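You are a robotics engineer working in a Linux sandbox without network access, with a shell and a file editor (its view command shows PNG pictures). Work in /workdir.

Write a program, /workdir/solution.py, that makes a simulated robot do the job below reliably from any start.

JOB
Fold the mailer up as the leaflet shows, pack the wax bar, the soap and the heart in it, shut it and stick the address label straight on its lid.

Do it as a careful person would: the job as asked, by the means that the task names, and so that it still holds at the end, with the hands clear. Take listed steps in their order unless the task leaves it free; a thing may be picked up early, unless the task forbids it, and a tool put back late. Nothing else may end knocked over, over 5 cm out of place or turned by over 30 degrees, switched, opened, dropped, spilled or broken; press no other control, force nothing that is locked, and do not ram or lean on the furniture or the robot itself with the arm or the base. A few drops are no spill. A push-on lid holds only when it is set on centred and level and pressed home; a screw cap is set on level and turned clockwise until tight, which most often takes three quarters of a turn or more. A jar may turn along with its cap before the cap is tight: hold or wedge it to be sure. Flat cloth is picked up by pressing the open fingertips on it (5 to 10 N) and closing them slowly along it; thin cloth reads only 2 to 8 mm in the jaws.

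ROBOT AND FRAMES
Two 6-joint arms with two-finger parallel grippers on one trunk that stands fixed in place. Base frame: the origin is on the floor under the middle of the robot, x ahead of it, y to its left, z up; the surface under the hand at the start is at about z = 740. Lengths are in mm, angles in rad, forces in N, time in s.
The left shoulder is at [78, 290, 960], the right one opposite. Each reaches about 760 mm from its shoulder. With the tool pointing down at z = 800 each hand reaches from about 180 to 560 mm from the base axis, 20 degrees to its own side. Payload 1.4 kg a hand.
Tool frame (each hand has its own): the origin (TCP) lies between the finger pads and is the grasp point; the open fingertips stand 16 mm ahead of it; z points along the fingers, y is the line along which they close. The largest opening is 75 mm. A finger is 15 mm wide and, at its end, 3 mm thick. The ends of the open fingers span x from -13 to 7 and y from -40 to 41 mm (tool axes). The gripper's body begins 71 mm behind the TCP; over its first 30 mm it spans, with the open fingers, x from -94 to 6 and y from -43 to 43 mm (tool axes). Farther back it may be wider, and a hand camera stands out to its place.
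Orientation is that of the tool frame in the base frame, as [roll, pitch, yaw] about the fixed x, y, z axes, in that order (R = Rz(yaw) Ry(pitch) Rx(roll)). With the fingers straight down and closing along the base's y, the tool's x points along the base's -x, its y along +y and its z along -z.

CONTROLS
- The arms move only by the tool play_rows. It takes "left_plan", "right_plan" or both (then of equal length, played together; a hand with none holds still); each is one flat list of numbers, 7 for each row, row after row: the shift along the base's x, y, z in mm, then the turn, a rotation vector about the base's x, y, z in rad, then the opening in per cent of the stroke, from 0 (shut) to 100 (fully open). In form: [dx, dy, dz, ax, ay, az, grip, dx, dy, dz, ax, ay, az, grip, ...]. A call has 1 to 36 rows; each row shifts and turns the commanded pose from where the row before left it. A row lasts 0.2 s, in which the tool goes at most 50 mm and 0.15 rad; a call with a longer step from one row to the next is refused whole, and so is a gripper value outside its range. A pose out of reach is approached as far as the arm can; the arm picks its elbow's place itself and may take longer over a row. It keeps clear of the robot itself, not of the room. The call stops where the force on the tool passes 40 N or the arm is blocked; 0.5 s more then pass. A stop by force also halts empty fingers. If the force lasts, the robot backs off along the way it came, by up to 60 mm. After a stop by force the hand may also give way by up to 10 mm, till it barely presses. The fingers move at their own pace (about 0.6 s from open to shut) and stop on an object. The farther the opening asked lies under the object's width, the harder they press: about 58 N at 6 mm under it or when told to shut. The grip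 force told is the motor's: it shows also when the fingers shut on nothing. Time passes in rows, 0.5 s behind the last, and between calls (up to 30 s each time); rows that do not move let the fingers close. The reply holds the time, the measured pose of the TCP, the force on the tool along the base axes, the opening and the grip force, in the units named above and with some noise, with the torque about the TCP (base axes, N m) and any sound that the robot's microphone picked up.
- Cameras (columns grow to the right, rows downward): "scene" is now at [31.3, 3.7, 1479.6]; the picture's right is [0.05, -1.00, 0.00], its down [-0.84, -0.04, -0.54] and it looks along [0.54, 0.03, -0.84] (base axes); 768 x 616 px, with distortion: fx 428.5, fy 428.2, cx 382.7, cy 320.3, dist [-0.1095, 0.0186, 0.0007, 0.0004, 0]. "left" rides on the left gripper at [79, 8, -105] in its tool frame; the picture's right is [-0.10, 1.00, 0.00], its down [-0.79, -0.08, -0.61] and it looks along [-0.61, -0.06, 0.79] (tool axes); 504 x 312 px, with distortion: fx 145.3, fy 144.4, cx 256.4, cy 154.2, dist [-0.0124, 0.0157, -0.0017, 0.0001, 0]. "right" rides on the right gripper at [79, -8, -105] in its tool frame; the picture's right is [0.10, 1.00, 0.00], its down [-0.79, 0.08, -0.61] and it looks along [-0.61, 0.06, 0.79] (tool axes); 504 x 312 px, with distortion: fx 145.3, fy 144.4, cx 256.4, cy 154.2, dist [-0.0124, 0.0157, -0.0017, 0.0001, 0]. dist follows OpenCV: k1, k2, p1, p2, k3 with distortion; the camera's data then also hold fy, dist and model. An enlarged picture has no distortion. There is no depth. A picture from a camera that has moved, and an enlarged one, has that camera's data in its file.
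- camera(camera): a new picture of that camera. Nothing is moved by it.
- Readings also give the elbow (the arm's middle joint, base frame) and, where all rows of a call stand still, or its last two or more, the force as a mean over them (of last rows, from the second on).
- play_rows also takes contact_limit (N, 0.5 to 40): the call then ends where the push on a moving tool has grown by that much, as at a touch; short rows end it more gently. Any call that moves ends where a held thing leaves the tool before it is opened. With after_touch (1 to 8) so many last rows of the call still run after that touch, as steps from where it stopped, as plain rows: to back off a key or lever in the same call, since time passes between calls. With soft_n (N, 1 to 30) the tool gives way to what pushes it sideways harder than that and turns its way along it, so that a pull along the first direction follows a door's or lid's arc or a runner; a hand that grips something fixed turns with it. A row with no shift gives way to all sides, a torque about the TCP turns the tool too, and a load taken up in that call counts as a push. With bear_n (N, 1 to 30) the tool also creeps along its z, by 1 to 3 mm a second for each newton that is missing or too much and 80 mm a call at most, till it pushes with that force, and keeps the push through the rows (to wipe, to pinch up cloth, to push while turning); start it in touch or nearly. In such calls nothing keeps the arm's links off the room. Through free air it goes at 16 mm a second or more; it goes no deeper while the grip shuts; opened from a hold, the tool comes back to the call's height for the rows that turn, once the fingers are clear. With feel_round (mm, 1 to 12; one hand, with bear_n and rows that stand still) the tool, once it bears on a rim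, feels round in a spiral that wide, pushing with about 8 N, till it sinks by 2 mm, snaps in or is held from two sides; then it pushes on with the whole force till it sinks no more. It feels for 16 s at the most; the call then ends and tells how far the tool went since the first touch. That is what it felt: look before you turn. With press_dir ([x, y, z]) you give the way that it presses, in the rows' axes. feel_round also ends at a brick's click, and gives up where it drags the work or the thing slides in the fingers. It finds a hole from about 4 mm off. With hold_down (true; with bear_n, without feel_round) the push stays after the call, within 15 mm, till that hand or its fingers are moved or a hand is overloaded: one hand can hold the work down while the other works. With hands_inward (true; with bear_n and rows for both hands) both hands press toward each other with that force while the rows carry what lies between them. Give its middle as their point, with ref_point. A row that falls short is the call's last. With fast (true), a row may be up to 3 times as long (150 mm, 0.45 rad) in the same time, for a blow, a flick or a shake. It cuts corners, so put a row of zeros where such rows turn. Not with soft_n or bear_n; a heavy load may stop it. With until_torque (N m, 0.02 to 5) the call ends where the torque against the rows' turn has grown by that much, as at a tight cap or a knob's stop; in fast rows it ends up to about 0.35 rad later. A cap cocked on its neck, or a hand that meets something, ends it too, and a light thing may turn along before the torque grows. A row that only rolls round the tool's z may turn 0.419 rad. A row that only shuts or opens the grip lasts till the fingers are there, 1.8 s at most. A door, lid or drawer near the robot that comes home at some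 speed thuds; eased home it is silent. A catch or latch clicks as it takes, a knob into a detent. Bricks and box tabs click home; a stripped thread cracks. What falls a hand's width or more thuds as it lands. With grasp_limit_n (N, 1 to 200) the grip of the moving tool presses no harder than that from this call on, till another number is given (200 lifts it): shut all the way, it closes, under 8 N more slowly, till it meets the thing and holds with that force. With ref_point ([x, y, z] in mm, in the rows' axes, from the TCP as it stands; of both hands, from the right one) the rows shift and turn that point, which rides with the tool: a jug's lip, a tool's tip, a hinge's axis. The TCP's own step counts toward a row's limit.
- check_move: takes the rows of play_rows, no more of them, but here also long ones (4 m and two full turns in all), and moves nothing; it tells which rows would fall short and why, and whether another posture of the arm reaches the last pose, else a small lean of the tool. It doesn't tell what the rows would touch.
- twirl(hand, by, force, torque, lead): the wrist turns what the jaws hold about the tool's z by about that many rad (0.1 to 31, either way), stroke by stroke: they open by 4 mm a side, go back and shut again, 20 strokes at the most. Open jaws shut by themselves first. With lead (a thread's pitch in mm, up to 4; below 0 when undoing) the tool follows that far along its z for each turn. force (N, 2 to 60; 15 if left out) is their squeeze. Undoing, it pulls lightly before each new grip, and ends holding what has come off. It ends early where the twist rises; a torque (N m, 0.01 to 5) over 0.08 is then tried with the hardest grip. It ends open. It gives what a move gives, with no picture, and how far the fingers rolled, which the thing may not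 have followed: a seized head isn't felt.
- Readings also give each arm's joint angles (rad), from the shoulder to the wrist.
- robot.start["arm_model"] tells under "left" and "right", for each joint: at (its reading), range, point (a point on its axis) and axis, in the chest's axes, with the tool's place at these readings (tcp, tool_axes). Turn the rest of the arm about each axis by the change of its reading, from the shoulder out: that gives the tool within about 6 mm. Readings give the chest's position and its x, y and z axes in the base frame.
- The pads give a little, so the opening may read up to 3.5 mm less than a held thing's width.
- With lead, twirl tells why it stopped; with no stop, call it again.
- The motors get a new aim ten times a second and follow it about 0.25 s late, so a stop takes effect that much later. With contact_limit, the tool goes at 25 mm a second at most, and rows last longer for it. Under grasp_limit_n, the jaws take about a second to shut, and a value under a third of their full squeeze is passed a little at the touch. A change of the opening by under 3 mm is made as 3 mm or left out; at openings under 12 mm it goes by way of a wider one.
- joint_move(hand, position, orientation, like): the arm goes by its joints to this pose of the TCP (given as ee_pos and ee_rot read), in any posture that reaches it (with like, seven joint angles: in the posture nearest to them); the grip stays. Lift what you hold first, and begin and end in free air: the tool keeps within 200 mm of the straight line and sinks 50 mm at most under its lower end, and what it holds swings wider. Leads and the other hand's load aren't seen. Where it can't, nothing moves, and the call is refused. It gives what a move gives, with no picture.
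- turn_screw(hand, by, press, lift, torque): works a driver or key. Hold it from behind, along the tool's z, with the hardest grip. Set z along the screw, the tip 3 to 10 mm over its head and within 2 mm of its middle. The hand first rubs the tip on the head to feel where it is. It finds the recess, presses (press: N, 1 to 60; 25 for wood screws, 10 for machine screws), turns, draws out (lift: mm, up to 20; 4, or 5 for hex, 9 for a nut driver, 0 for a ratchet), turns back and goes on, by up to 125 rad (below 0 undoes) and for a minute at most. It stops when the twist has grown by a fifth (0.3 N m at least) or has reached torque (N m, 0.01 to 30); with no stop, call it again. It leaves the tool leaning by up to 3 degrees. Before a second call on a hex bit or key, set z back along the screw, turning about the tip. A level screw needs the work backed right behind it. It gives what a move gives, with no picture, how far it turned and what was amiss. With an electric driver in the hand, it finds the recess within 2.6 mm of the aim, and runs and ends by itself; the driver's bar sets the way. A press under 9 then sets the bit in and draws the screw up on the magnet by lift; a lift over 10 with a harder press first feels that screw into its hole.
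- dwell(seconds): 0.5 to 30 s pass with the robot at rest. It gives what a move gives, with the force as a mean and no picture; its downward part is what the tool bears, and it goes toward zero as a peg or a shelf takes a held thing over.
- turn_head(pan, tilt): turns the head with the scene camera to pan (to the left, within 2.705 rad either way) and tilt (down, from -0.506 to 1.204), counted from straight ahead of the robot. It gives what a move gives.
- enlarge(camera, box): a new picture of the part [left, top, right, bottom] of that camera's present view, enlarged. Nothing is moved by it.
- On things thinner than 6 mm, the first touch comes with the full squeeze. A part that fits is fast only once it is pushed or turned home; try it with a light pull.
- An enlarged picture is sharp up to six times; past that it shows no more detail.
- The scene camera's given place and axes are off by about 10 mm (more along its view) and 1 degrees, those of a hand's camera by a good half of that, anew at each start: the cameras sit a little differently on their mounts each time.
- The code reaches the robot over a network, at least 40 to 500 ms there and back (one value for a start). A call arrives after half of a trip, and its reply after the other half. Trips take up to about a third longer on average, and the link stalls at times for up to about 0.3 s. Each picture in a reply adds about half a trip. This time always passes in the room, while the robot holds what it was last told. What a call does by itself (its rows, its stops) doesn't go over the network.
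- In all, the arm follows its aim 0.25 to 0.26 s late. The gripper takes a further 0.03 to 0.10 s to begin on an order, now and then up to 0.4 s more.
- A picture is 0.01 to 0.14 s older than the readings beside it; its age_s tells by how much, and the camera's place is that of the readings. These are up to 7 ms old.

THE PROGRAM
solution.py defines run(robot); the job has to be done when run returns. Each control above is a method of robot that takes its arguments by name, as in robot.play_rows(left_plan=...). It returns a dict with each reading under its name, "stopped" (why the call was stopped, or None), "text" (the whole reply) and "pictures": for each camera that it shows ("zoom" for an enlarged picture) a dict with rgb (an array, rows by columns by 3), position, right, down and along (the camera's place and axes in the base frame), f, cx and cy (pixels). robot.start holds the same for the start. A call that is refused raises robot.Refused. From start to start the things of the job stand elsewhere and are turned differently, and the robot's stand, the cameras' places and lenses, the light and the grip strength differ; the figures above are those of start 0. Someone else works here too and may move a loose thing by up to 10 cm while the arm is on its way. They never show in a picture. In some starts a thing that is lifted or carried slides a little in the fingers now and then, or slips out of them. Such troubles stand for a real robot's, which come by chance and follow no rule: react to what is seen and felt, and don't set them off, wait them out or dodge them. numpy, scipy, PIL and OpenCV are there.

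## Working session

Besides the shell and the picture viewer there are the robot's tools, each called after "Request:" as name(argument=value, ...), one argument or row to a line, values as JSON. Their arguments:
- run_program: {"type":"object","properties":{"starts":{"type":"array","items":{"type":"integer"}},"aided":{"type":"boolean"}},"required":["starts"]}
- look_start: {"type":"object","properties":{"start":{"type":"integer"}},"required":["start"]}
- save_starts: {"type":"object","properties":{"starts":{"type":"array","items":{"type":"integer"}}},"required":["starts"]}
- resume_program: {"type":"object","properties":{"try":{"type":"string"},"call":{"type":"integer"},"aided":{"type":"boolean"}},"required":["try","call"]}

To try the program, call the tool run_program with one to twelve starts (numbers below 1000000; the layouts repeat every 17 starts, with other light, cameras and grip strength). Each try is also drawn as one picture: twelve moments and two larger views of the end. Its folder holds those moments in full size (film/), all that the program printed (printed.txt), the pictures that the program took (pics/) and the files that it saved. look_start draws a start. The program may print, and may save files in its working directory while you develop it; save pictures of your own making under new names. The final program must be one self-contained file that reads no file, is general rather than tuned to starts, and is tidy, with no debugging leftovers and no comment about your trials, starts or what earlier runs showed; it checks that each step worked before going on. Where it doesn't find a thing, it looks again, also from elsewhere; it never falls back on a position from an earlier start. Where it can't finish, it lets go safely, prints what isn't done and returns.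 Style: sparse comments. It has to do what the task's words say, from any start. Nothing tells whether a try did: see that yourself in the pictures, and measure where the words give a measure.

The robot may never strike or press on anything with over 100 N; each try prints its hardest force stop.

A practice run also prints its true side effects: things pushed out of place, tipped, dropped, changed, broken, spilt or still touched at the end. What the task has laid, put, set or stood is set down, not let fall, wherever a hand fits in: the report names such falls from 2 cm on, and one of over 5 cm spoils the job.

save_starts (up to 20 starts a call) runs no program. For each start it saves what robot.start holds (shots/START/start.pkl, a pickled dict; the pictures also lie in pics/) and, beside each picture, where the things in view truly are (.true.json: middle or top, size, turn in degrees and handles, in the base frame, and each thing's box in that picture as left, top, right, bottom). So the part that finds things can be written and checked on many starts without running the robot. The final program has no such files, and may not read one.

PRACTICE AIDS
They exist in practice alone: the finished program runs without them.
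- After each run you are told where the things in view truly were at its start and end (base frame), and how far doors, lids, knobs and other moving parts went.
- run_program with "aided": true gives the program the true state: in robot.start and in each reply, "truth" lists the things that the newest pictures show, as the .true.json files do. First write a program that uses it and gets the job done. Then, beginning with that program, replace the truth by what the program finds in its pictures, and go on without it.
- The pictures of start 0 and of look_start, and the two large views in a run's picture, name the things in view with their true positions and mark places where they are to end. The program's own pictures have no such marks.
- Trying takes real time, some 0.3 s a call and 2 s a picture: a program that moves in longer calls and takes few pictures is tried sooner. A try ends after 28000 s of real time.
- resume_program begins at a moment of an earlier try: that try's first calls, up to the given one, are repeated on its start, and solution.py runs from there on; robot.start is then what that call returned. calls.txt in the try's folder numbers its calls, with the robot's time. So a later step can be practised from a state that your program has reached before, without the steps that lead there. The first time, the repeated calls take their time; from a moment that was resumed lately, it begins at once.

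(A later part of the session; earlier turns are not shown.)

```bash
cd /workdir; cat src/track.py src/calib.py src/slide.py src/blank.py
```

```text
SIDES = max(len(p.corners) for p in PANELS.values())
NORMALS = vec(*[np.resize(p.normals, (SIDES, 2)) for p in PANELS.values()])
OFFSETS = vec(*[np.resize(p.offsets, SIDES) for p in PANELS.values()])


def family(name):
    return [name] + [n for child, p in PANELS.items() if p.parent == name for n in family(child)]


def face_seen(poses, eye, rays):
    """For each ray, the number of the panel whose coloured face it meets first; -1 for a cut edge or none."""
    back = vec(*[inv(poses[n]) for n in PANELS])
    o, d = back[:, :3, :3] @ eye + back[:, :3, 3], rays @ back[:, :3, :3].transpose(0, 2, 1)
    depths = []
    for z in (CARD * (o[:, 2] > CARD / 2), CARD * (o[:, 2] <= CARD / 2)):
        s = (z - o[:, 2])[:, None] / (d[..., 2] + 1e-12)
        p = o[:, None, :2] + s[..., None] * d[..., :2]
        inside = ((p @ NORMALS.transpose(0, 2, 1)) < OFFSETS[:, None] + 0.01).all(-1) & (s > 0)
        depths.append(np.where(inside, s, np.inf))
    depths = np.concatenate(depths + [np.full((1, len(rays)), 1e9)])
    first = depths.argmin(0)
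    return np.where(first < len(PANELS), first, -1)


class Edges:
    """The places in a view where the given panels' colour should end, as the model has it."""

    def __init__(self, view, mailer, names, hidden):
        poses, eye, order = mailer.poses(), view.pose[:3, 3], list(PANELS)
        local, owner, uv, normal, faces, face_owner = [], [], [], [], [], []
        for n in names:
            p, t = PANELS[n], poses[n]
            z = CARD * (apply(inv(t), eye)[2] > CARD / 2)
            rim = np.column_stack([p.rim, np.full(len(p.rim), z)])
            a, b = view.project(apply(t, [rim, rim + p.rim_along]))
            local.append(rim)
            uv.append(a)
            normal.append((b - a)[:, ::-1] * ((-1, 1) if z else (1, -1)))
            faces.append(apply(t, np.column_stack([p.face, np.full(len(p.face), z)])))
            owner += [order.index(n)] * len(rim)
            face_owner += [order.index(n)] * len(p.face)
        local, owner, uv, normal = np.concatenate(local), np.array(owner), np.concatenate(uv), np.concatenate(normal)
        normal /= np.linalg.norm(normal, axis=1, keepdims=True) + 1e-9
        faces = view.project(np.concatenate(faces))
        probes = np.concatenate([uv - 2 * normal, uv + 2 * normal, faces])
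        seen = face_seen(poses, eye, view.rays(probes))
        free = view.inside(probes, 4) & (view.sample(hidden, probes) < 0.5)
        n = len(uv)
        ok = (seen[:n] == owner) & (seen[n:2 * n] < 0) & free[:n] & free[n:2 * n]
        self.view, self.local, self.owner, self.uv, self.normal = view, local[ok], owner[ok], uv[ok], normal[ok]
        self.faces = faces[(seen[2 * n:] == face_owner) & free[2 * n:]]

    def tealness(self, uv):
        return np.clip((self.view.sample(self.view.hue, uv) - 0.03) / 0.09, 0, 1) if len(uv) else np.zeros(0)

    def evidence(self):
        return np.max([self.tealness(self.uv + (k - 2) * self.normal) * (1 - self.tealness(self.uv + (k + 2) * self.normal))
                       for k in (-2, 0, 2)], 0)

    def score(self):
        return (self.evidence() - 0.35).sum() - (1 - self.tealness(self.faces)).sum()

    def snap(self, reach):
        """Moves each place to the nearest end of the colour; tells which were found."""
        if not len(self.uv):
            return np.zeros(0, bool)
        s = np.arange(-reach - 3, reach + 3.01, 0.5)
        line = self.uv[:, None] + s[None, :, None] * self.normal[:, None]
        tint, teal = ndimage.gaussian_filter1d(self.view.sample(self.view.tint, line), 1.2, axis=1), self.tealness(line)
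        drop = (tint[:, 5:-7] - tint[:, 7:-5]) * teal[:, 2:-10] * (1 - teal[:, 10:-2])
        k = (drop * (1 - 0.5 * np.abs(s[6:-6]) / reach)).argmax(1)
        i = np.arange(len(k))
        self.uv = self.uv + s[k + 6, None] * self.normal
        return (teal[i, k + 2] > 0.6) & (teal[i, k + 10] < 0.5) & (drop[i, k] > 2)

    def miss(self, poses):
        t = vec(*[poses[n] for n in PANELS])[self.owner]
        points = (t[:, :3, :3] @ self.local[..., None])[..., 0] + t[:, :3, 3]
        return ((self.view.project(points) - self.uv) * self.normal).sum(1)


def arm_mask(view, shapes):
    mask = np.zeros((view.h, view.w), np.uint8)
    for shape in shapes:
        for part, radius in shape.parts():
            depth = apply(inv(view.pose), part)[:, 2].min()
            if depth > 20:
                outline = cv2.convexHull(np.int32(np.clip(view.project(part), -20000, 20000)))
                cv2.fillConvexPoly(mask, outline, 1)
                cv2.polylines(mask, [outline], True, 1, int(min(2 * (radius + 3) * view.f[0] / depth, 900)) + 1)
    return mask.astype(np.float32)


def scan_crease(view, hidden, mailer, names, angles, step=2.0):
    """The best fitting angle, the same for each of the named creases."""
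    def score(a):
        return Edges(view, mailer.bent(dict.fromkeys(names, a)), family(names[0]), hidden).score()

    best = max(np.arange(angles[0], angles[1] + step, step), key=score)
    return mailer.bent(dict.fromkeys(names, float(best)))


def fit_mailer(views, mailer, free, reaches=(8, 5, 3, 2), stay=1.0):
    """Fits the mailer's place and the named creases to the views; gives it with the share of its edges that fit."""
    start, x = mailer, np.zeros(3 + len(free))

    def model(x):
        return Mailer(start.place @ level(*x[:3], 0), start.angle | {n: start.angle[n] + a for n, a in zip(free, x[3:])})

    for reach in reaches:
        edges = [Edges(v, model(x), PANELS, hidden) for v, hidden in views]
        found = np.concatenate([e.snap(reach) for e in edges])

        def error(x):
            poses = model(x).poses()
            return np.concatenate([e.miss(poses) for e in edges]) * found

        r = error(x)
        jac = np.column_stack([(error(x + 0.05 * d) - r) / 0.05 for d in np.eye(len(x))])
        prior, dx = np.diag(np.concatenate([np.full(3, 0.02 * stay), np.full(len(free), 0.05)])), 0 * x
        for _ in range(8):
            w = 1 / (1 + ((r + jac @ dx) / (0.3 * reach)) ** 2)
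            dx = -np.linalg.solve(jac.T @ (jac * w[:, None]) + prior, jac.T @ (r * w) + prior @ x)
        x = x + dx
    good = found & (np.abs(r + jac @ dx) < 1.5)
    owner = np.concatenate([e.owner for e in edges])
    return model(x), {n: (good[owner == i].sum(), (owner == i).sum()) for i, n in enumerate(PANELS)}


def fingertip_ray(view):
    """Direction to the end of the shut fingers in an enlarged picture of their own camera."""
    grey = view.rgb.astype(np.float32)
    dark = (np.abs(view.tint) < 0.12 * grey.mean(2) + 5) & (grey.max(2) < 110) & ~view.wood
    labels, _ = ndimage.label(ndimage.binary_opening(dark, np.ones((7, 7))))
    rows = np.bincount(labels[-3][labels[-3] > 0], minlength=2)
    ys, xs = np.nonzero(labels == rows.argmax())
    if not rows.any() or ys.min() < 5:
        return None
    top = ys < ys.min() + 25
    if not 15 < np.ptp(xs[top]) < 60:
        return None
    return (vec(xs[top].mean(), ys.min()) - view.c) / view.f


def survey_poses(hand, middle):
    s, out = SIDE[hand], []
    for dx, dy, z, lean_x, lean_y, spin in ((-20, 40, 190, 0, 25, 0), (-90, 110, 130, 40, 0, 30), (-110, 40, 120, 10, 10, -70),
                                            (40, 110, 120, 30, 15, -110), (90, 0, 120, -20, 35, -40), (-20, -90, 120, 15, 20, 10),
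                                            (-100, -30, 110, 0, 0, 50), (0, 90, 110, 25, 30, 60), (10, 20, 100, 0, 25, -10)):
        r = turn(X, -lean_x * s) @ turn(Y, -lean_y) @ turn(Z, spin * s) @ DOWN
        out.append(pose(middle + vec(dx, dy * s, z), r))
    return out


def calibrate_arm(rig, hand, blank):
    arm = rig.arm[hand]
    middle = apply(blank, (0, 50, 0))
    middle[:2] = np.clip(middle[:2], (390, -60), (470, 60))
    for t in survey_poses(hand, middle):
        if arm.joints(t)[1] < 0.03:
            continue
        rig.travel({hand: Way(t, 0)})
        view, q = rig.hand_view(hand), rig.joints(hand)
        if not arm.shots:
            view.pose = blank @ inv(find_flat_blank([view], OUTLINE)[0]) @ view.pose
        found = locate_camera(view, blank, OUTLINE, (25, 18, 12, 8, 5, 3, 2)[2 * (len(arm.shots) > 2):])
        if found is None or len(found[0]) < 70 or found[3] > 0.22:
            continue
        arm.shots.append((q, arm.load(q), view.pose, len(found[0])))
        if arm.tip_ray is None:
            arm.tip_ray = fingertip_ray(rig.hand_view(hand, [216, 120, 300, 172]))
        errors = arm.fit()
        rig.way[hand] = Way(arm.tip(rig.aim[hand]), 0)
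    rig.travel({hand: [shifted(rig.way[hand].t, (0, 0, 80)), PARK[hand]]})
    return errors


def finger_pose(hand, p):
    """A hand that points down at p, leaning toward its own shoulder as far as its reach asks for."""
    out = vec(p[0] - 60, p[1] - 300 * SIDE[hand], 0)
    lean = np.clip((np.linalg.norm(out) - 380) / 4.5, 0, 40) * DEG
    z = unit(unit(out) * math.tan(lean) - Z - SIDE[hand] * 0.2 * Y)
    return pose(p, frame(z, unit(Y + 0.3 * SIDE[hand] * X)))


def find_table_edge(view):
    """How far ahead the table begins, where the work is done."""
    xs, ys = np.meshgrid(np.arange(100, 640, 2.0), np.arange(-400, 501, 10.0))
    uv = view.project(np.stack([xs, ys, 0 * xs + TABLE], -1))
    rgb, wood = view.sample(view.rgb, uv), view.sample(view.wood, uv) > 0.5
    r, g, _ = np.median(rgb[wood & (xs > 340)], 0)
    top = wood & (rgb[..., 1] > 0.68 * g) & (rgb[..., 1] > (g / r - 0.07) * rgb[..., 0])
    step = ndimage.correlate1d(top.astype(float), np.repeat([-1.0, 1.0], 10), axis=1)

    def fit(line):
        columns = np.round((line[0] + line[1] * ys[:, 0] - 100) / 2).astype(int)
        return step[np.arange(len(ys)), columns.clip(0)].sum()

    x, slope = max(((x, k) for x in range(130, 380, 3) for k in np.arange(-0.2, 0.21, 0.02)), key=fit)
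    return x + 120 * abs(slope)


def between(a, b, s, pivot=(0, 48, 0)):
    """Part of the way from place a to place b, turning about the blank's middle."""
    return blend(a @ pose(pivot), b @ pose(pivot), s) @ inv(pose(pivot))


FOLLOW = 0.7


def off_card(points):
    return np.min([p.beyond(points) for p in PANELS.values()], 0)


def choose_fingers(rig, mailer, goal, edge):
    """Two points on the flat blank by which the hands can take it to the goal, though they slip on it."""
    grid = np.mgrid[-210:211:15, -105:286:15].reshape(2, -1).T
    grid = np.column_stack([grid, np.full(len(grid), CARD)])
    shares = np.linspace(0, 1, 5)
    tracks = np.stack([apply(between(mailer.place, goal, s / FOLLOW), grid) for s in shares], 1)
    slips = np.stack([apply(inv(between(mailer.place, goal, s)), tracks[:, k]) for k, s in enumerate(shares)], 1)
    on_card = np.max([off_card(slips + d) for d in 10 * vec(X, Y, -X, -Y)], (0, 2)) < 2
    usable = {}
    for h in HANDS:
        reach = np.linalg.norm(tracks[..., :2] - (60, 300 * SIDE[h]), axis=-1)
        ok = (tracks[..., 0] > max(edge + 25, 270)) & (reach > 250) & (reach < 560) & (tracks[..., 1] > -215)
        usable[h] = np.flatnonzero(ok.all(1) & on_card), np.maximum(reach.max(1) - 430, 0)
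    (i, far_i), (j, far_j) = usable[L], usable[R]
    across = (tracks[i][:, None, :, 1] - tracks[j][:, :, 1]).min(-1)
    span = np.linalg.norm(grid[i][:, None] - grid[j], axis=-1)
    off = np.linalg.norm((grid[i][:, None] + grid[j]) / 2 - (0, 48, CARD), axis=-1)
    cost = np.abs(span - 320) + 0.5 * off + 0.7 * (far_i[i][:, None] + far_j[j]) + np.maximum(160 - across, 0)
    cost[(across < 100) | (span < 220)] = np.inf
    for k in np.argsort(cost, None)[:12]:
        a, b = np.unravel_index(k, cost.shape)
        if np.isfinite(cost[a, b]):
            shapes = [[Shape(rig.arm[h], finger_pose(h, p)) for p in tracks[n]] for h, n in ((L, i[a]), (R, j[b]))]
            if all(min(l.room, r.room) > 0.08 and l.apart(r) > 20 and min(l.off_trunk(), r.off_trunk()) > 10 for l, r in zip(*shapes)):
                return {L: grid[i[a]], R: grid[j[b]]}
    return None


def stroke(rig, mailer, goal, points, press=4.0):
    """Presses on two points of the blank and slides it toward the goal."""
    def ways(s, up=0.0, down=0.0, drag=0.0):
        out = {}
        for h, p in points.items():
            here, ahead = (apply(between(mailer.place, goal, k / FOLLOW), p) for k in (s, s + 0.01))
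            out[h] = Way(finger_pose(h, here + up * Z), 0, -down * Z + drag * unit(ahead - here + 1e-6))
        return out

    def paths(steps):
        return {h: [w[h] for w in steps] for h in HANDS}

    rig.travel(paths([ways(0, 90), ways(0, 30)]))
    rig.move(paths([ways(0, 8), ways(0), ways(0, down=press)] + [ways(s, 0, press, 0.5 * press) for s in np.linspace(0, 1, 7)]), 16)
    show(rig,'stroke')
    let_up(rig, HANDS, 90)


def let_up(rig, hands, height):
    """Takes the push off where the hands have got to, and lifts them."""
    for h in hands:
        rig.way[h] = Way(rig.at(h), rig.way[h].gap, rig.force(h))
    rig.move({h: [rig.at(h), shifted(rig.at(h), 10 * Z), shifted(rig.at(h), height * Z)] for h in hands})


def slide_flat(rig, mailer, goal, edge):
    """Slides the flat blank clear of the things round it, turns it there and brings it to the goal."""
    middle = vec(edge + 205, 20, TABLE)
    for _ in range(16):
        turning = abs(wrap(yaw_of(goal) - yaw_of(mailer.place)))
        if turning < 4 and np.linalg.norm(goal[:3, 3] - mailer.place[:3, 3]) < 12:
            return mailer
        aim = goal
        if turning > 25:
            centred = np.linalg.norm(apply(mailer.place, (0, 48, 0)) - middle) < 35
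            aim = pose(middle, (goal if centred else mailer.place)[:3, :3]) @ pose((0, -48, 0))
        for share in 0.8 ** np.arange(10):
            there = between(mailer.place, aim, share)
            points = choose_fingers(rig, mailer, there, edge)
            if points:
                break
        else:
            raise GiveUp("the blank lies where the hands can't slide it")
        log('plan',brief(mailer),'->',brief(Mailer(there)),points[L][:2],points[R][:2])
        stroke(rig, mailer, there, points)
        mailer = see_flat(rig)
    raise GiveUp("the blank doesn't follow the hands")


def shapes_now(rig):
    return [Shape(rig.arm[h], rig.at(h), rig.width(h)) for h in HANDS]


def see_flat(rig):
    place, share = find_flat_blank([rig.scene_view()], OUTLINE)
    view = rig.close_up(apply(place, (0, 50, 0)), 330)
    return fit_mailer([(view, arm_mask(view, shapes_now(rig)))], Mailer(place), [], (20, 12, 6, 3, 2))[0]


# Half of the flat mailer in its own frame: x to its right, y toward the lid, origin in the middle of the floor.
HALF = vec((10, -121.3), (95, -121.3), (95, -119.5), (124, -117.5), (149.5, -104), (149.5, -66), (146.5, -63),
           (96, -63), (96, -59), (105, -60.1), (161.3, -60.1), (161.3, -56), (229, -53), (229, 53), (161.3, 56),
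           (161.3, 60.1), (105, 60.1), (96, 59), (96, 63), (146.5, 63), (149.5, 66), (149.5, 104), (124, 117.5),
           (95, 119.5), (95, 122), (88, 124), (97, 126.6), (106.5, 131), (115, 138), (123, 146), (132.2, 158.6),
           (141, 173.8), (141, 211), (87.5, 230), (87.5, 237), (82.5, 237), (82.2, 272), (80.2, 281), (75, 288),
           (68, 292), (59, 293.5))
OUTLINE = flat_outline(HALF)
```

```bash
cd /workdir; cat src/vis0.py; cat dev/dev.py dev/dry.py dev/d1.py dev/plan.py dev/lib.py
```

```text
TABLE = 740.0
CARD = 2.7


class View:
    """A picture with its camera's lens and pose."""

    def __init__(self, pic):
        self.rgb = np.ascontiguousarray(pic["rgb"])
        self.h, self.w = self.rgb.shape[:2]
        self.f = vec(pic["f"], pic.get("fy", pic["f"]))
        self.c = vec(pic["cx"], pic["cy"])
        self.dist = np.asarray(pic.get("dist", np.zeros(5)), float)
        axes = np.array([pic["right"], pic["down"], pic["along"]], float).T
        self.given = pose(pic["position"], Rotation.from_matrix(axes).as_matrix())
        self.pose = self.given
        r, g, b = np.moveaxis(self.rgb.astype(np.float32), -1, 0)
        self.tint = (g + b) / 2 - r
        self.hue = self.tint / (r + g + b + 30)
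        self.teal = (self.tint > 0.17 * (g + r) + 4) & (g > 0.8 * b)
        self.wood = (r - b > 0.17 * (r + b) + 6) & (g > 0.6 * r) & (r > 45)

    def project(self, points, at=None):
        v = apply(inv(self.pose if at is None else at), points)
        n = v[..., :2] / np.maximum(v[..., 2:], 1.0)
        x, y = n[..., 0], n[..., 1]
        k1, k2, p1, p2, _ = self.dist
        r2 = np.minimum(x * x + y * y, 6.0)
        k = 1 + k1 * r2 + k2 * r2 * r2
        bent = np.stack([x * k + 2 * p1 * x * y + p2 * (r2 + 2 * x * x), y * k + p1 * (r2 + 2 * y * y) + 2 * p2 * x * y], -1)
        return np.where(v[..., 2:] > 5, bent * self.f + self.c, -1e4)

    def rays(self, uv):
        k = vec((self.f[0], 0, self.c[0]), (0, self.f[1], self.c[1]), (0, 0, 1))
        n = cv2.undistortPoints(np.asarray(uv, float).reshape(-1, 1, 2), k, self.dist)[:, 0]
        return np.column_stack([n, np.ones(len(n))]) @ self.pose[:3, :3].T

    def on_level(self, uv, z):
        d = self.rays(uv)
        return self.pose[:3, 3] + d * ((z - self.pose[2, 3]) / d[:, 2:])

    def sample(self, image, uv, outside=0.0):
        uv = np.asarray(uv, np.float32)
        flat = uv.reshape(-1, 2)
        n = len(flat)
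        flat = np.concatenate([flat, np.zeros((-n % 512, 2), np.float32)]).reshape(-1, 512, 2)
        out = cv2.remap(np.asarray(image, np.float32), flat, None, cv2.INTER_LINEAR, borderValue=(outside,) * 4)
        return out.reshape(-1, *image.shape[2:])[:n].reshape(*uv.shape[:-1], *image.shape[2:])

    def inside(self, uv, margin=2):
        return ((uv >= margin) & (uv <= vec(self.w, self.h) - 1 - margin)).all(-1)


def level(x, y, yaw, z=TABLE):
    return pose((x, y, z), turn(Z, yaw))


def yaw_of(t):
    return math.degrees(math.atan2(t[1, 0], t[0, 0]))


def along_polygon(poly, spacing, margin=2.0, closed=True):
    """Points along a polygon's sides with each side's direction."""
    points, tangents = [], []
    for a, b in zip(poly, np.roll(poly, -1, 0) if closed else poly[1:]):
        length = np.linalg.norm(b - a)
        if length > 2 * margin + 1:
            n = max(1, int((length - 2 * margin) / spacing))
            for s in margin + (np.arange(n) + 0.5) * (length - 2 * margin) / n:
                points.append(a + (b - a) * s / length)
                tangents.append((b - a) / length)
    return np.array(points), np.array(tangents)


def flat_outline(half):
    return np.concatenate([half, half[::-1] * (-1, 1)])


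def find_flat_blank(views, outline):
    """Coarse pose of the flat blank from its colour, with the share of it that fits."""
    cell = 4.0
    xs, ys = np.meshgrid(np.arange(-120, 1100, cell), np.arange(-800, 800, cell), indexing="ij")
    grid = np.stack([xs, ys, 0 * xs + TABLE + CARD], -1)
    vote = np.zeros(xs.shape, np.float32)
    for v in views:
        vote += v.sample(v.teal.astype(np.float32) - v.wood, v.project(grid))
    vote = np.clip(vote, -1, 1)
    best, k = (-1e9,), 80
    for yaw in range(0, 360, 3):
        shape = np.zeros((2 * k + 1, 2 * k + 1), np.uint8)
        p = outline @ turn(Z, yaw)[:2, :2].T / cell + k
        cv2.fillPoly(shape, [np.int32(p[:, ::-1] * 16)], 1, shift=4)
        score = cv2.matchTemplate(vote, shape.astype(np.float32), cv2.TM_CCORR) / shape.sum()
        i, j = np.unravel_index(score.argmax(), score.shape)
        best = max(best, (score[i, j], xs[i + k, 0], ys[0, j + k], yaw))
    return level(*best[1:]), best[0]


def find_edges(view, points, outward, reach):
    """Where the card's colour ends near each point, looking outward: pixels, normals and which were found."""
    uv = view.project(points)
    side = view.project(points + np.cross(Z, outward)) - uv
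    normal = side[:, ::-1] * (1, -1) / (np.linalg.norm(side, axis=1, keepdims=True) + 1e-9)
    normal *= np.sign(((view.project(points + outward) - uv) * normal).sum(1, keepdims=True))
    s = np.arange(-reach - 3, reach + 3.01, 0.5)
    line = uv[:, None] + s[None, :, None] * normal[:, None]
    tint = ndimage.gaussian_filter1d(view.sample(view.tint, line), 1.2, axis=1)
    teal, wood = view.sample(view.teal, line), view.sample(view.wood, line)
    drop = tint[:, :-2] - tint[:, 2:]
    k = 6 + (drop[:, 5:-5] * (1 - 0.3 * np.abs(s[6:-6]) / reach)).argmax(1)
    i = np.arange(len(k))
    a, b, c = drop[i, k - 2], drop[i, k - 1], drop[i, k]
    offset = s[k] + 0.5 * np.clip(0.5 * (a - c) / np.minimum(a - 2 * b + c, -1e-6), -1, 1)
    beyond = np.minimum(k[:, None] + np.arange(3, 12), len(s) - 1)
    ok = (teal[i, k - 5] > 0.5) & (wood[i[:, None], beyond].max(1) > 0.5) & (b > 4)
    ok &= view.inside(line[i, k - 6]) & view.inside(line[i, k + 6])
    return uv + offset[:, None] * normal, normal, ok


def outline_points(outline, spacing=5.0):
    p, t = along_polygon(outline, spacing)
    return np.column_stack([p, np.full(len(p), CARD)]), np.column_stack([t[:, 1], -t[:, 0], np.zeros(len(p))])


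def locate_camera(view, blank, outline, reaches=(25, 18, 12, 8, 5, 3, 2)):
    """Moves the view's pose until the flat blank's outline fits; gives the edges that were used."""
    points, outward = outline_points(outline)
    points, outward = apply(blank, points), outward @ blank[:3, :3].T
    start, x = view.pose, np.zeros(6)
    scale = vec(1, 1, 1, 0.01, 0.01, 0.01)
    for reach in reaches:
        uv, normal, ok = find_edges(view, points, outward, reach)
        if ok.sum() < 20:
            view.pose = start
            return None

        def error(x):
            e = ((view.project(points[ok], start @ nudge(x * scale)) - uv[ok]) * normal[ok]).sum(1)
            return np.concatenate([e, x * reach * 0.01])

        fit = optimize.least_squares(error, x, loss="cauchy", f_scale=reach / 5, max_nfev=15)
        x = fit.x
        view.pose = start @ nudge(x * scale)
    good = np.flatnonzero(ok)[np.abs(fit.fun[:-6]) < 1.0]
    return good, uv[good], normal[good], float(np.median(np.abs(fit.fun[:-6])))


def locate_flat(view, blank, outline, reaches=(20, 12, 6, 3, 3)):
    points, outward = outline_points(outline)
    for reach in reaches:
        uv, normal, ok = find_edges(view, apply(blank, points), outward @ blank[:3, :3].T, reach)
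        if ok.sum() < 20:
            return None

        def error(x):
            return ((view.project(apply(blank @ level(*x, 0), points[ok])) - uv[ok]) * normal[ok]).sum(1)

        blank = blank @ level(*optimize.least_squares(error, np.zeros(3), loss="cauchy", f_scale=reach / 5, max_nfev=15).x, 0)
    return blank

import os, sys, pickle, traceback
np.set_printoptions(precision=1, suppress=True, linewidth=200)
LOG = open('log.txt', 'w')
def log(*a):
    print(*[round(float(v), 2) if isinstance(v, (float, np.floating)) else v for v in a], file=LOG, flush=True)

class Spy:
    def __init__(s, robot, n=0):
        s._r = robot; s.n = n; s.truth = robot.start.get('truth'); s.start = robot.start; s.Refused = robot.Refused; s.t = 0
    def __getattr__(s, k):
        f = getattr(s._r, k)
        def g(**kw):
            s.n += 1
            r = f(**kw)
            if r.get('truth'): s.truth = r['truth']
            s.t = r.get('time_s', s.t)
            if r.get('stopped'): log('   STOP', s.n, r['stopped'][:150])
            if k == 'play_rows':
                for l in r['text'].split('\n'):
                    if not l.startswith(('time_s', 'left_', 'right_', 'chest', 'head pan', 'left joints', 'right joints', 'stopped', 'stops so far')): log('   TEXT', s.n, l[:170])
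            return r
        return g

def _pack(o):
    if isinstance(o, Spy): return ('@robot',)
    if type(o) is globals().get(type(o).__name__) and type(o).__module__ == __name__ and hasattr(o, '__dict__'):
        return ('@obj', type(o).__name__, {k: _pack(v) for k, v in o.__dict__.items()})
    if isinstance(o, dict): return {k: _pack(v) for k, v in o.items() if k not in ('pictures',)}
    if isinstance(o, list): return [_pack(v) for v in o]
    return o
def _unpack(o, robot):
    if isinstance(o, tuple) and len(o) and isinstance(o[0], str) and o[0] == '@robot': return robot
    if isinstance(o, tuple) and len(o) and isinstance(o[0], str) and o[0] == '@obj':
        x = object.__new__(globals()[o[1]]); x.__dict__.update({k: _unpack(v, robot) for k, v in o[2].items()}); return x
    if isinstance(o, dict): return {k: _unpack(v, robot) for k, v in o.items()}
    if isinstance(o, list): return [_unpack(v, robot) for v in o]
    return o
def checkpoint(name, state, spy):
    log('CHECKPOINT', name, 'call', spy.n, 't', spy.t)
    pickle.dump((spy.n, _pack(state)), open(f'cp_{name}.pkl', 'wb'))
def restore(path, robot):
    n, st = pickle.load(open('/workdir/runs/' + path, 'rb')); spy = Spy(robot, n)
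    return _unpack(st, spy), spy
def angles(spy):
    return {t['name'].replace('mailer ', '').replace('left', 'L').replace('right', 'R').replace(' wall', ''): round(t['now']) for t in spy.truth or [] if 'now' in t and abs(t['now']) > .6}, [(t['centre'], t['yaw'], t['tilt']) for t in spy.truth or [] if t['name'] == 'mailer']
def show(rig, tag, B=None, hands=HANDS):
    Bi = inv(B) if B is not None else np.eye(4)
    log(rig.robot.n, tag, *[f"{h[0].upper()}{apply(Bi, rig.tip(h))} e{Bi[:3,:3]@(rig.tip(h)-rig.way[h].t[:3,3])} f{Bi[:3,:3]@rig.force(h)} g{rig.width(h)}" for h in hands])
def brief(m):
    return f"[{m.place[0,3]:.1f} {m.place[1,3]:.1f} {yaw_of(m.place):.1f}] "+' '.join(f"{k.replace('left ','L').replace('right ','R').replace(' ear','E')}={v:.1f}" for k,v in m.angle.items() if abs(v)>0.05)
_k = [0]
def snap(rig, p, rad=200, tag=''):
    v = rig.close_up(np.asarray(p, float), rad); log(rig.robot.n, '  snap', _k[0], tag, *angles(rig.robot)); cv2.imwrite(f's{_k[0]:02d}.jpg', v.rgb[..., ::-1]); _k[0] += 1
    return v
def hsnap(rig, h, box=None):
    v = rig.hand_view(h, box); log(rig.robot.n, '  hsnap', _k[0], *angles(rig.robot)); cv2.imwrite(f's{_k[0]:02d}.jpg', v.rgb[..., ::-1]); _k[0] += 1
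    return v
def overlay(view, m, hidden=None):
    im = view.rgb.copy()
    e = Edges(view, m, PANELS, np.zeros((view.h, view.w), np.float32) if hidden is None else hidden)
    if hidden is not None: im[hidden > .5] //= 2
    for p, ev in zip(e.uv, e.evidence()): cv2.circle(im, tuple(np.int32(p * 8)), 12, (255, 255, 0) if ev > .5 else (255, 0, 255), -1, cv2.LINE_AA, 3)
    return im
def keep(im):
    cv2.imwrite(f's{_k[0]:02d}.jpg', im[..., ::-1]); _k[0] += 1
def S(b, tag, p=(0, 20, 50), rad=230):
    show(b.rig, tag, b.mailer.place); snap(b.rig, apply(b.mailer.place, p), rad)
def recentre(b):
    rig=b.rig; d=np.append(np.mean([a.x[6:8] for a in rig.arm.values()],0),0)
    for h,a in rig.arm.items(): a.x[6:9]-=d; rig.way[h]=Way(shifted(rig.way[h].t,-d),rig.way[h].gap,rig.way[h].force)
    rig.scene.pose=shifted(rig.scene.pose,-d); rig.scene_fix=inv(rig.scene.given)@rig.scene.pose; b.mailer.place=shifted(b.mailer.place,-d)
DEEP=False
exec(open('/workdir/dev/lib.py').read())
def log(*a): print(*a)
def show(*a): pass
def checkpoint(*a): pass
def S(b,tag,*a,**k): print('--',tag)
REST={'front':79,'back':78,'front ear':98,'back ear':98,'wing':90,'tuck':80,'lid':0}
class FakeRobot:
    def __getattr__(s,k): return lambda **kw: {'text':'','stopped':None}
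class Dry(Rig):
    quiet=True
    def __init__(s):
        s.robot=FakeRobot(); s.arm={h:Arm(h) for h in HANDS}; s.way={h:Way(PARK[h],0) for h in HANDS}; s.ang={}; s.sounds=''; s.rel=None
    def at(s,h): return s.way[h].t
    def width(s,h): return s.way[h].gap
    def force(s,h): return s.way[h].force
    def heard(s,r): pass
    def settle(s,*a,**k): pass
    def check(s,ways,ang,moving):
        m=s.b.mailer.bent(ang); poses=m.poses(); out={}
        sh={h:Shape(s.arm[h],w.t,w.gap) for h,w in ways.items()}; cmd={}
        for h,w in ways.items():
            q,_=s.arm[h].joints(w.t); cmd[h]=Shape(s.arm[h],s.arm[h].tip(q+s.arm[h].lever(q)@w.force/s.GAIN),w.gap) if w.force.any() else sh[h]
        for h,w in ways.items():
            k=h[0].upper()
            if not s.carrying:
              for n in PANELS:
                d=apply(poses[n],PANELS[n].dots); r=np.min([np.linalg.norm(d-apply(w.t,(0,j*w.gap/2,0)),axis=1) for j in (1,-1)],0); ok=(r>14)&(r<330)
                if ok.any(): out[k+':'+n]=(sh[h].distance(d[ok])-1.35-np.minimum(8,0.1*r[ok]-1)).min()
            if h in moving:
                bl=sh[h].balls()[:-7]
                out[k+' room']=min(sh[h].room,cmd[h].room+.08)*100-12; out[k+' table']=sh[h].off_table()-8; out[k+' trunk']=cmd[h].off_trunk()-12
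                out[k+' feeder']=(np.maximum(bl[:,1]+270,bl[:,2]-820)-bl[:,3]).min()-8; out[k+' leaflet']=(680+0.2*(bl[:,2]-740)-bl[:,0]-bl[:,3]).min()-10
        out['apart']=min(sh[L].apart(sh[R]),cmd[L].apart(cmd[R]))-15
        return out
    carrying=False
    def move(s,paths,step=30,joint=False,**kw):
        paths={h:p if isinstance(p,list) else [p] for h,p in paths.items() if p is not None}
        for i,(here,there) in enumerate(s.legs(paths)):
            a0=s.ang; a1=dict(a0)
            for p in paths.values(): a1|=getattr(p[min(i,len(p)-1)],'angles',{})
            worst={}
            for u in ((.25,.5,.75,1) if joint else (.5,1)):
                ways=dict(s.way)
                for h,w in there.items():
                    t=blend(here[h].t,w.t,u)
                    if joint: qa,qb=(s.arm[h].joints(x.t)[0] for x in (here[h],w)); t=s.arm[h].tip(qa+(qb-qa)*u)
                    ways[h]=Way(t,w.gap,w.force)
                for k,v in s.check(ways,{n:a0.get(n,s.b.mailer.angle[n])*(1-u)+a*u for n,a in a1.items()},there).items(): worst[k]=min(worst.get(k,99),v)
            s.ang=a1; s.way|=there
            bad=sorted((v,k) for k,v in worst.items() if v<0)
            if bad or not s.quiet:
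                print(' '.join(f"{h[0].upper()}{np.round(apply(inv(s.b.mailer.place),w.t[:3,3])).astype(int)} q{np.round(np.degrees(s.arm[h].joints(w.t)[0])).astype(int)}" for h,w in there.items()),'J' if joint else '',', '.join(f'{k} {v:.0f}' for v,k in bad[:5]))
        return True
    def travel(s,paths): return s.move(paths,joint=True)
class DryBench(Bench):
    def push(s,part,angles,*a,**k):
        w=super().push(part,angles,*a,**k); w.angles={s.name(n):v for n,v in angles.items()}; return w
    def fold(s,hand,ways,hold=0): s.rig.move({hand:ways}); return 0
    def look(s,*cr,**k):
        s.mailer=s.mailer.bent({s.name(c[0]):REST[c[0].replace('left ','').replace('right ','')] for c in cr}); s.rig.ang={}; return s.mailer.angle
    def carry(s,*a,**k):
        s.rig.carrying=True; r=super().carry(*a,**k); s.rig.carrying=False; return r
def bench(place,angles,edge=200,quiet=True):
    r=Dry(); r.quiet=quiet; r.b=DryBench(r,Mailer(place,angles),edge); return r.b
exec(open('/workdir/dev/dry.py').read())
b=bench(level(390,-10,0),{'back':78}); raise_front(b)
exec(open('/workdir/dev/lib.py').read())
ARM={h:Arm(h) for h in HANDS}
def margins(hand,place,angles,p,o,gap=0,other=None,sweep=(),near=14,skip=()):
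    t=place@hand_pose(p,*o); s=Shape(ARM[hand],t,gap)
    names=[n for n in PANELS if n not in skip]
    dots=np.concatenate([Mailer(place,a).dots(names) for a in (angles,*sweep)]) if not isinstance(angles,np.ndarray) else apply(place,angles)
    r=np.min([np.linalg.norm(dots-apply(t,(0,k*gap/2,0)),axis=1) for k in (1,-1)],0); k=(r>near)&(r<330)
    d=(s.distance(dots[k])-1.35-np.minimum(8,0.1*r[k]-1)).min()
    b=s.balls()[:-7]
    feeder=(np.maximum(b[:,1]+270,b[:,2]-820)-b[:,3]).min()
    leaflet=(690+0.2*(b[:,2]-740)-b[:,0]-b[:,3]).min()
    ap=s.apart(Shape(ARM[other[0]],place@other[1],other[2] if len(other)>2 else 0)) if other else 99
    return vec(s.room*100-15,d,s.off_table()-8,s.off_trunk()-20,feeder-8,ap-18,leaflet-10)
NAMES='room card table trunk feeder other leaflet'
def solve(hand,places,keys,other=None,fixed=(),w=0.03,opt=True,**kw):
    """keys: (angles,p,o[,gap])"""
    out=[];print(NAMES)
    for i,k in enumerate(keys):
        a,p,o=k[:3]; gap=k[3] if len(k)>3 else 0
        dots=np.concatenate([Mailer(np.eye(4),b).dots([n for n in PANELS if n not in kw.get('skip',())]) for b in (a,*kw.get('sweep',()))])
        def M(x): return np.min([margins(hand,pl,dots,p,x,gap,other,near=kw.get('near',14)) for pl in places],0)
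        x=vec(*o)
        if opt and i not in fixed:
            f=lambda x:(np.minimum(M(x),0)**2).sum()+w*w*((x-o)**2).sum()*10
            x=optimize.minimize(f,x,method='Nelder-Mead',options=dict(initial_simplex=np.vstack([x,x+np.eye(3)*10]),xatol=1,fatol=.05,maxfev=150)).x
        q=np.degrees(ARM[hand].joints(places[0]@hand_pose(p,*x))[0])
        print(np.round(p).astype(int),tuple(int(round(v)) for v in x),np.round(np.minimum(M(x),99)).astype(int),'q',np.round(q).astype(int)); out.append(x)
    return out
def polar(name,angles,r,a,y=0,off=0):
    c=Mailer(np.eye(4),angles).crease(name)
    return apply(c,(r*math.cos(a*DEG)+off*math.sin(a*DEG),y,r*math.sin(a*DEG)-off*math.cos(a*DEG)))
A=[level(385,-20,-4),level(385,0,4),level(435,-10,0)]
import sys,os,pickle,json,glob
os.chdir('/workdir')
_files=[l.strip() for l in open('dev/order.txt') if l.strip()]
exec(compile(''.join(open(f).read() for f in _files),'<src>','exec'),globals())
np.set_printoptions(precision=1, suppress=True, linewidth=200)
def load_pic(path):
    d=json.load(open(path.replace('.png','.json'))); d['rgb']=cv2.imread(path)[...,::-1]; return d
```

```bash
cd /workdir; cat dev/e9.py dev/e13.py dev/e14.py dev/e15.py dev/e17.py; ls runs/044_start4; ls start0/pics; cat shots/0/pics/000_scene.true.json | head -c 1500
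```

```text
def run(robot):
    robot=Spy(robot); rig=Rig(robot)
    rig.travel({h:Way(PARK[h],0) for h in HANDS})
    v=rig.look_at(vec(450,0,740)); edge=find_table_edge(v)
    blank,sc=find_flat_blank([v],OUTLINE)
    v=rig.close_up(apply(blank,(0,60,0)),340); r=locate_camera(v,blank,OUTLINE,(30,20,12,8,5,3,3))
    rig.scene_fix=inv(v.given)@v.pose; rig.scene.pose=v.pose; log(edge,sc,len(r[0]),r[3],brief(Mailer(blank)))
    for h in HANDS:
        e=calibrate_arm(rig,h,blank); log(h,e)
    m=slide_flat(rig,Mailer(blank),level(max(390,edge+140),-10,0),edge); log(brief(m))
    snap(rig,m.place[:3,3],330)
    checkpoint('A',[rig,m,edge],robot)
def run(robot):
    (rig,m,edge),robot=restore('021_start4/cp_A.pkl',robot)
    B=m.place
    def H(p,o,f=(0,0,0),gap=0,off=(0,0,0)): return Way(B@hand_pose(vec(*p),*o)@pose(-vec(*off)),gap,B[:3,:3]@vec(*f))
    ho=(-1,-48,179)
    def S(tag): show(rig,tag,B); snap(rig,apply(B,(0,100,80)),220)
    rig.travel({R:[H((-25,-60,90),ho),H((-25,-25,25),ho)]})
    rig.move({R:[H((-25,-25,2),ho),H((-25,-25,2),ho,(0,0,-15))]},8)
    t0,F,press=-20,3,2
    def K(p,t,f=(0,0,0),lx=0): return H(p,(lx,t,180),f,0,(0,-2,0))
    def W(a,t,r=293,F=F,lx=0):
        p=apply(Mailer(np.eye(4),{'back':a,'lid':a,'tuck':.25*a}).poses()['tuck'],(-30,r,0)); u=unit(vec(-30,59,0)-p)
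        return K(p,t,F*u+0.1*a*vec(0,u[2],-u[1]),lx)
    rig.travel({L:[K((-30,303,60),t0),K((-30,302,20),t0)]})
    rig.move({L:[K((-30,301,0),t0),K((-30,301,0),t0,(0,0,-2))]},8)
    rig.move({L:[K((-30,294,0),t0,(0,-1,-2)),K((-30,294,0),t0,(0,-F-1,-2)),K((-30,294,0),t0,(0,-F,-0.5)),K((-30,294,0),-5,(0,-F,-0.5)),W(0.5,5),W(1.5,20),W(2.5,56),W(4,62,275,1)]},4); S('rolled')
    rig.move({L:[W(8,62,275,0,lx=-20),H((-30,255,80),(-33,65,183))]},8); S('under')
    for p,o in (((-30,226,91),(-32,72,185)),((-30,181,87),(-28,72,185)),((-30,135,87),(-24,71,180)),((-30,102,80),(-15,57,180)),((-30,73,68),(-10,45,180)),((-30,53,57),(0,30,180)),((-30,30,48),(0,10,180))):
        rig.move({L:H(p,o)},10); S(str(p))
    rig.move({L:[H((-30,53,57),(0,30,180)),H((-30,90,60),(-10,45,180))]},10); S('off')
    checkpoint('B1',[rig,m,edge],robot)
def run(robot):
    (rig,m,edge),robot=restore('032_start4/cp_B1.pkl',robot)
    B=m.place
    def H(p,o,f=(0,0,0),gap=0,off=(0,0,0)): return Way(B@hand_pose(vec(*p),*o)@pose(-vec(*off)),gap,B[:3,:3]@vec(*f))
    def S(tag): show(rig,tag,B,[L]); snap(rig,apply(B,(0,60,80)),200); log(robot.t,[(t['name'][7:],t['now']) for t in robot.truth if t.get('now')],angles(robot)[1])
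    def P(a,r=45,F=0): return H((-30,59+r*math.cos(a*DEG)+3*math.sin(a*DEG),1.35+r*math.sin(a*DEG)-3*math.cos(a*DEG)),(0,max(135-a,5),180),F*vec(0,-math.sin(a*DEG),math.cos(a*DEG)))
    off=H((-30,120,50),(-10,55,180))
    rig.move({R:H((-25,-25,2),(-1,-48,179),(0,0,-20))})
    rig.move({L:[P(b,F=2) for b in (70,85,100,112,125)]+[P(138,F=12)]},12); robot.dwell(seconds=4); S(138)
    rig.move({L:[P(b) for b in range(130,70,-15)]+[off]},12); S('rest')
    rig.move({L:[H((-30,200,120),(-10,45,180)),H((-30,200,270),(-20,20,180))]},30)
    checkpoint('B2',[rig,m,edge],robot)
    def Q(a,r=215): return H((-30,59+r*math.cos(a*DEG)-3*math.sin(a*DEG),1.35+r*math.sin(a*DEG)+3*math.cos(a*DEG)),(-20,0,180))
    rig.move({L:[Q(92,260),Q(92)]},30)
    for a in (65,50,35,20):
        rig.move({L:[Q(b) for b in (*range(85,a,-15),a)]},25); robot.dwell(seconds=8); S(a)
        rig.move({L:[Q(b) for b in (*range(a+15,92,15),92)]},25); S('rest')
def run(robot):
    global DEEP; DEEP=True
    (rig,m,edge),robot=restore('035_start4/cp_B2.pkl',robot)
    b=Bench(rig,m.bent({'back':78}),edge); recentre(b)
    b.leave(R); b.park()
    b.look(('back',40,100),('lid',-10,20),('tuck',-10,20))
    raise_front(b)
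    checkpoint('F',[b],robot)
def run(robot):
    global DEEP; DEEP=True
    (b,),robot=restore('043_start4/cp_held.pkl',robot)
    b.look(('front', 5, 35), ('back', 65, 85))
    over_front(b)
    checkpoint('F',[b],robot)
calls.txt
cp_F.pkl
film
film.png
log.txt
pics
printed.txt
s00.jpg
s01.jpg
s02.jpg
solution.py
000_left.json
000_left.png
000_right.json
000_right.png
000_scene.json
000_scene.png
{"time_s": 0.0, "things": [{"name": "mailer", "centre": [479.0, -118.0, 741.0], "size": [196.0, 118.0, 3.0], "yaw": -10.0, "tilt": 0, "foot_top_z": [740.0, 743.0], "box": [415, 283, 488, 377]}, {"name": "wax bar", "centre": [322.0, 362.0, 748.0], "size": [90.0, 41.0, 16.0], "yaw": 64.0, "tilt": 0, "foot_top_z": [740.0, 756.0], "box": [175, 368, 226, 408]}, {"name": "mailer inside", "top": [480.0, -114.0, 743.0], "size": [152.0, 91.0], "yaw": -10.0}, {"name": "soap", "centre": [368.0, 249.0, 748.0], "size": [68.0, 47.0, 16.0], "yaw": 149.0, "tilt": 0, "foot_top_z": [740.0, 756.0], "box": [241, 347, 283, 388]}, {"name": "heart", "centre": [612.0, 395.0, 748.0], "size": [51.0, 46.0, 16.0], "yaw": 148.0, "tilt": 0, "foot_top_z": [740.0, 756.0], "box": [211, 257, 234, 277]}, {"name": "address label", "centre": [460.0, -385.0, 815.0], "size": [64.0, 84.0, 0.0], "yaw": -90.0, "tilt": 0, "foot_top_z": [814.0, 816.0], "box": [579, 301, 622, 341]}, {"name": "mailer left lid wing", "centre": [402.0, 79.0, 741.0], "handles": [[382.0, 95.0, 741.0]], "moves": "turns", "axis": [0.18, 0.98, 0.0], "pivot": [425.0, 72.0, 741.0], "now": 0.0, "shut_open": [90.0, 0.0], "box": [331, 342, 384, 372]}, {"name": "mailer left back ear", "centre": [376.0, -9.0, 741.0], "handles": [[354.0, -9.0, 741.0]], "moves": "turns", "axis": [0.18, 0.98, 0.0], "pivot": [402.0, -11.0, 741.0], "now": 0.0, "shut_open":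 [90.0, 0.0], "box": [383, 356, 414, 389]}, {"name": "label feeder", "centre": [501.0, -385.0, 777.0],
```

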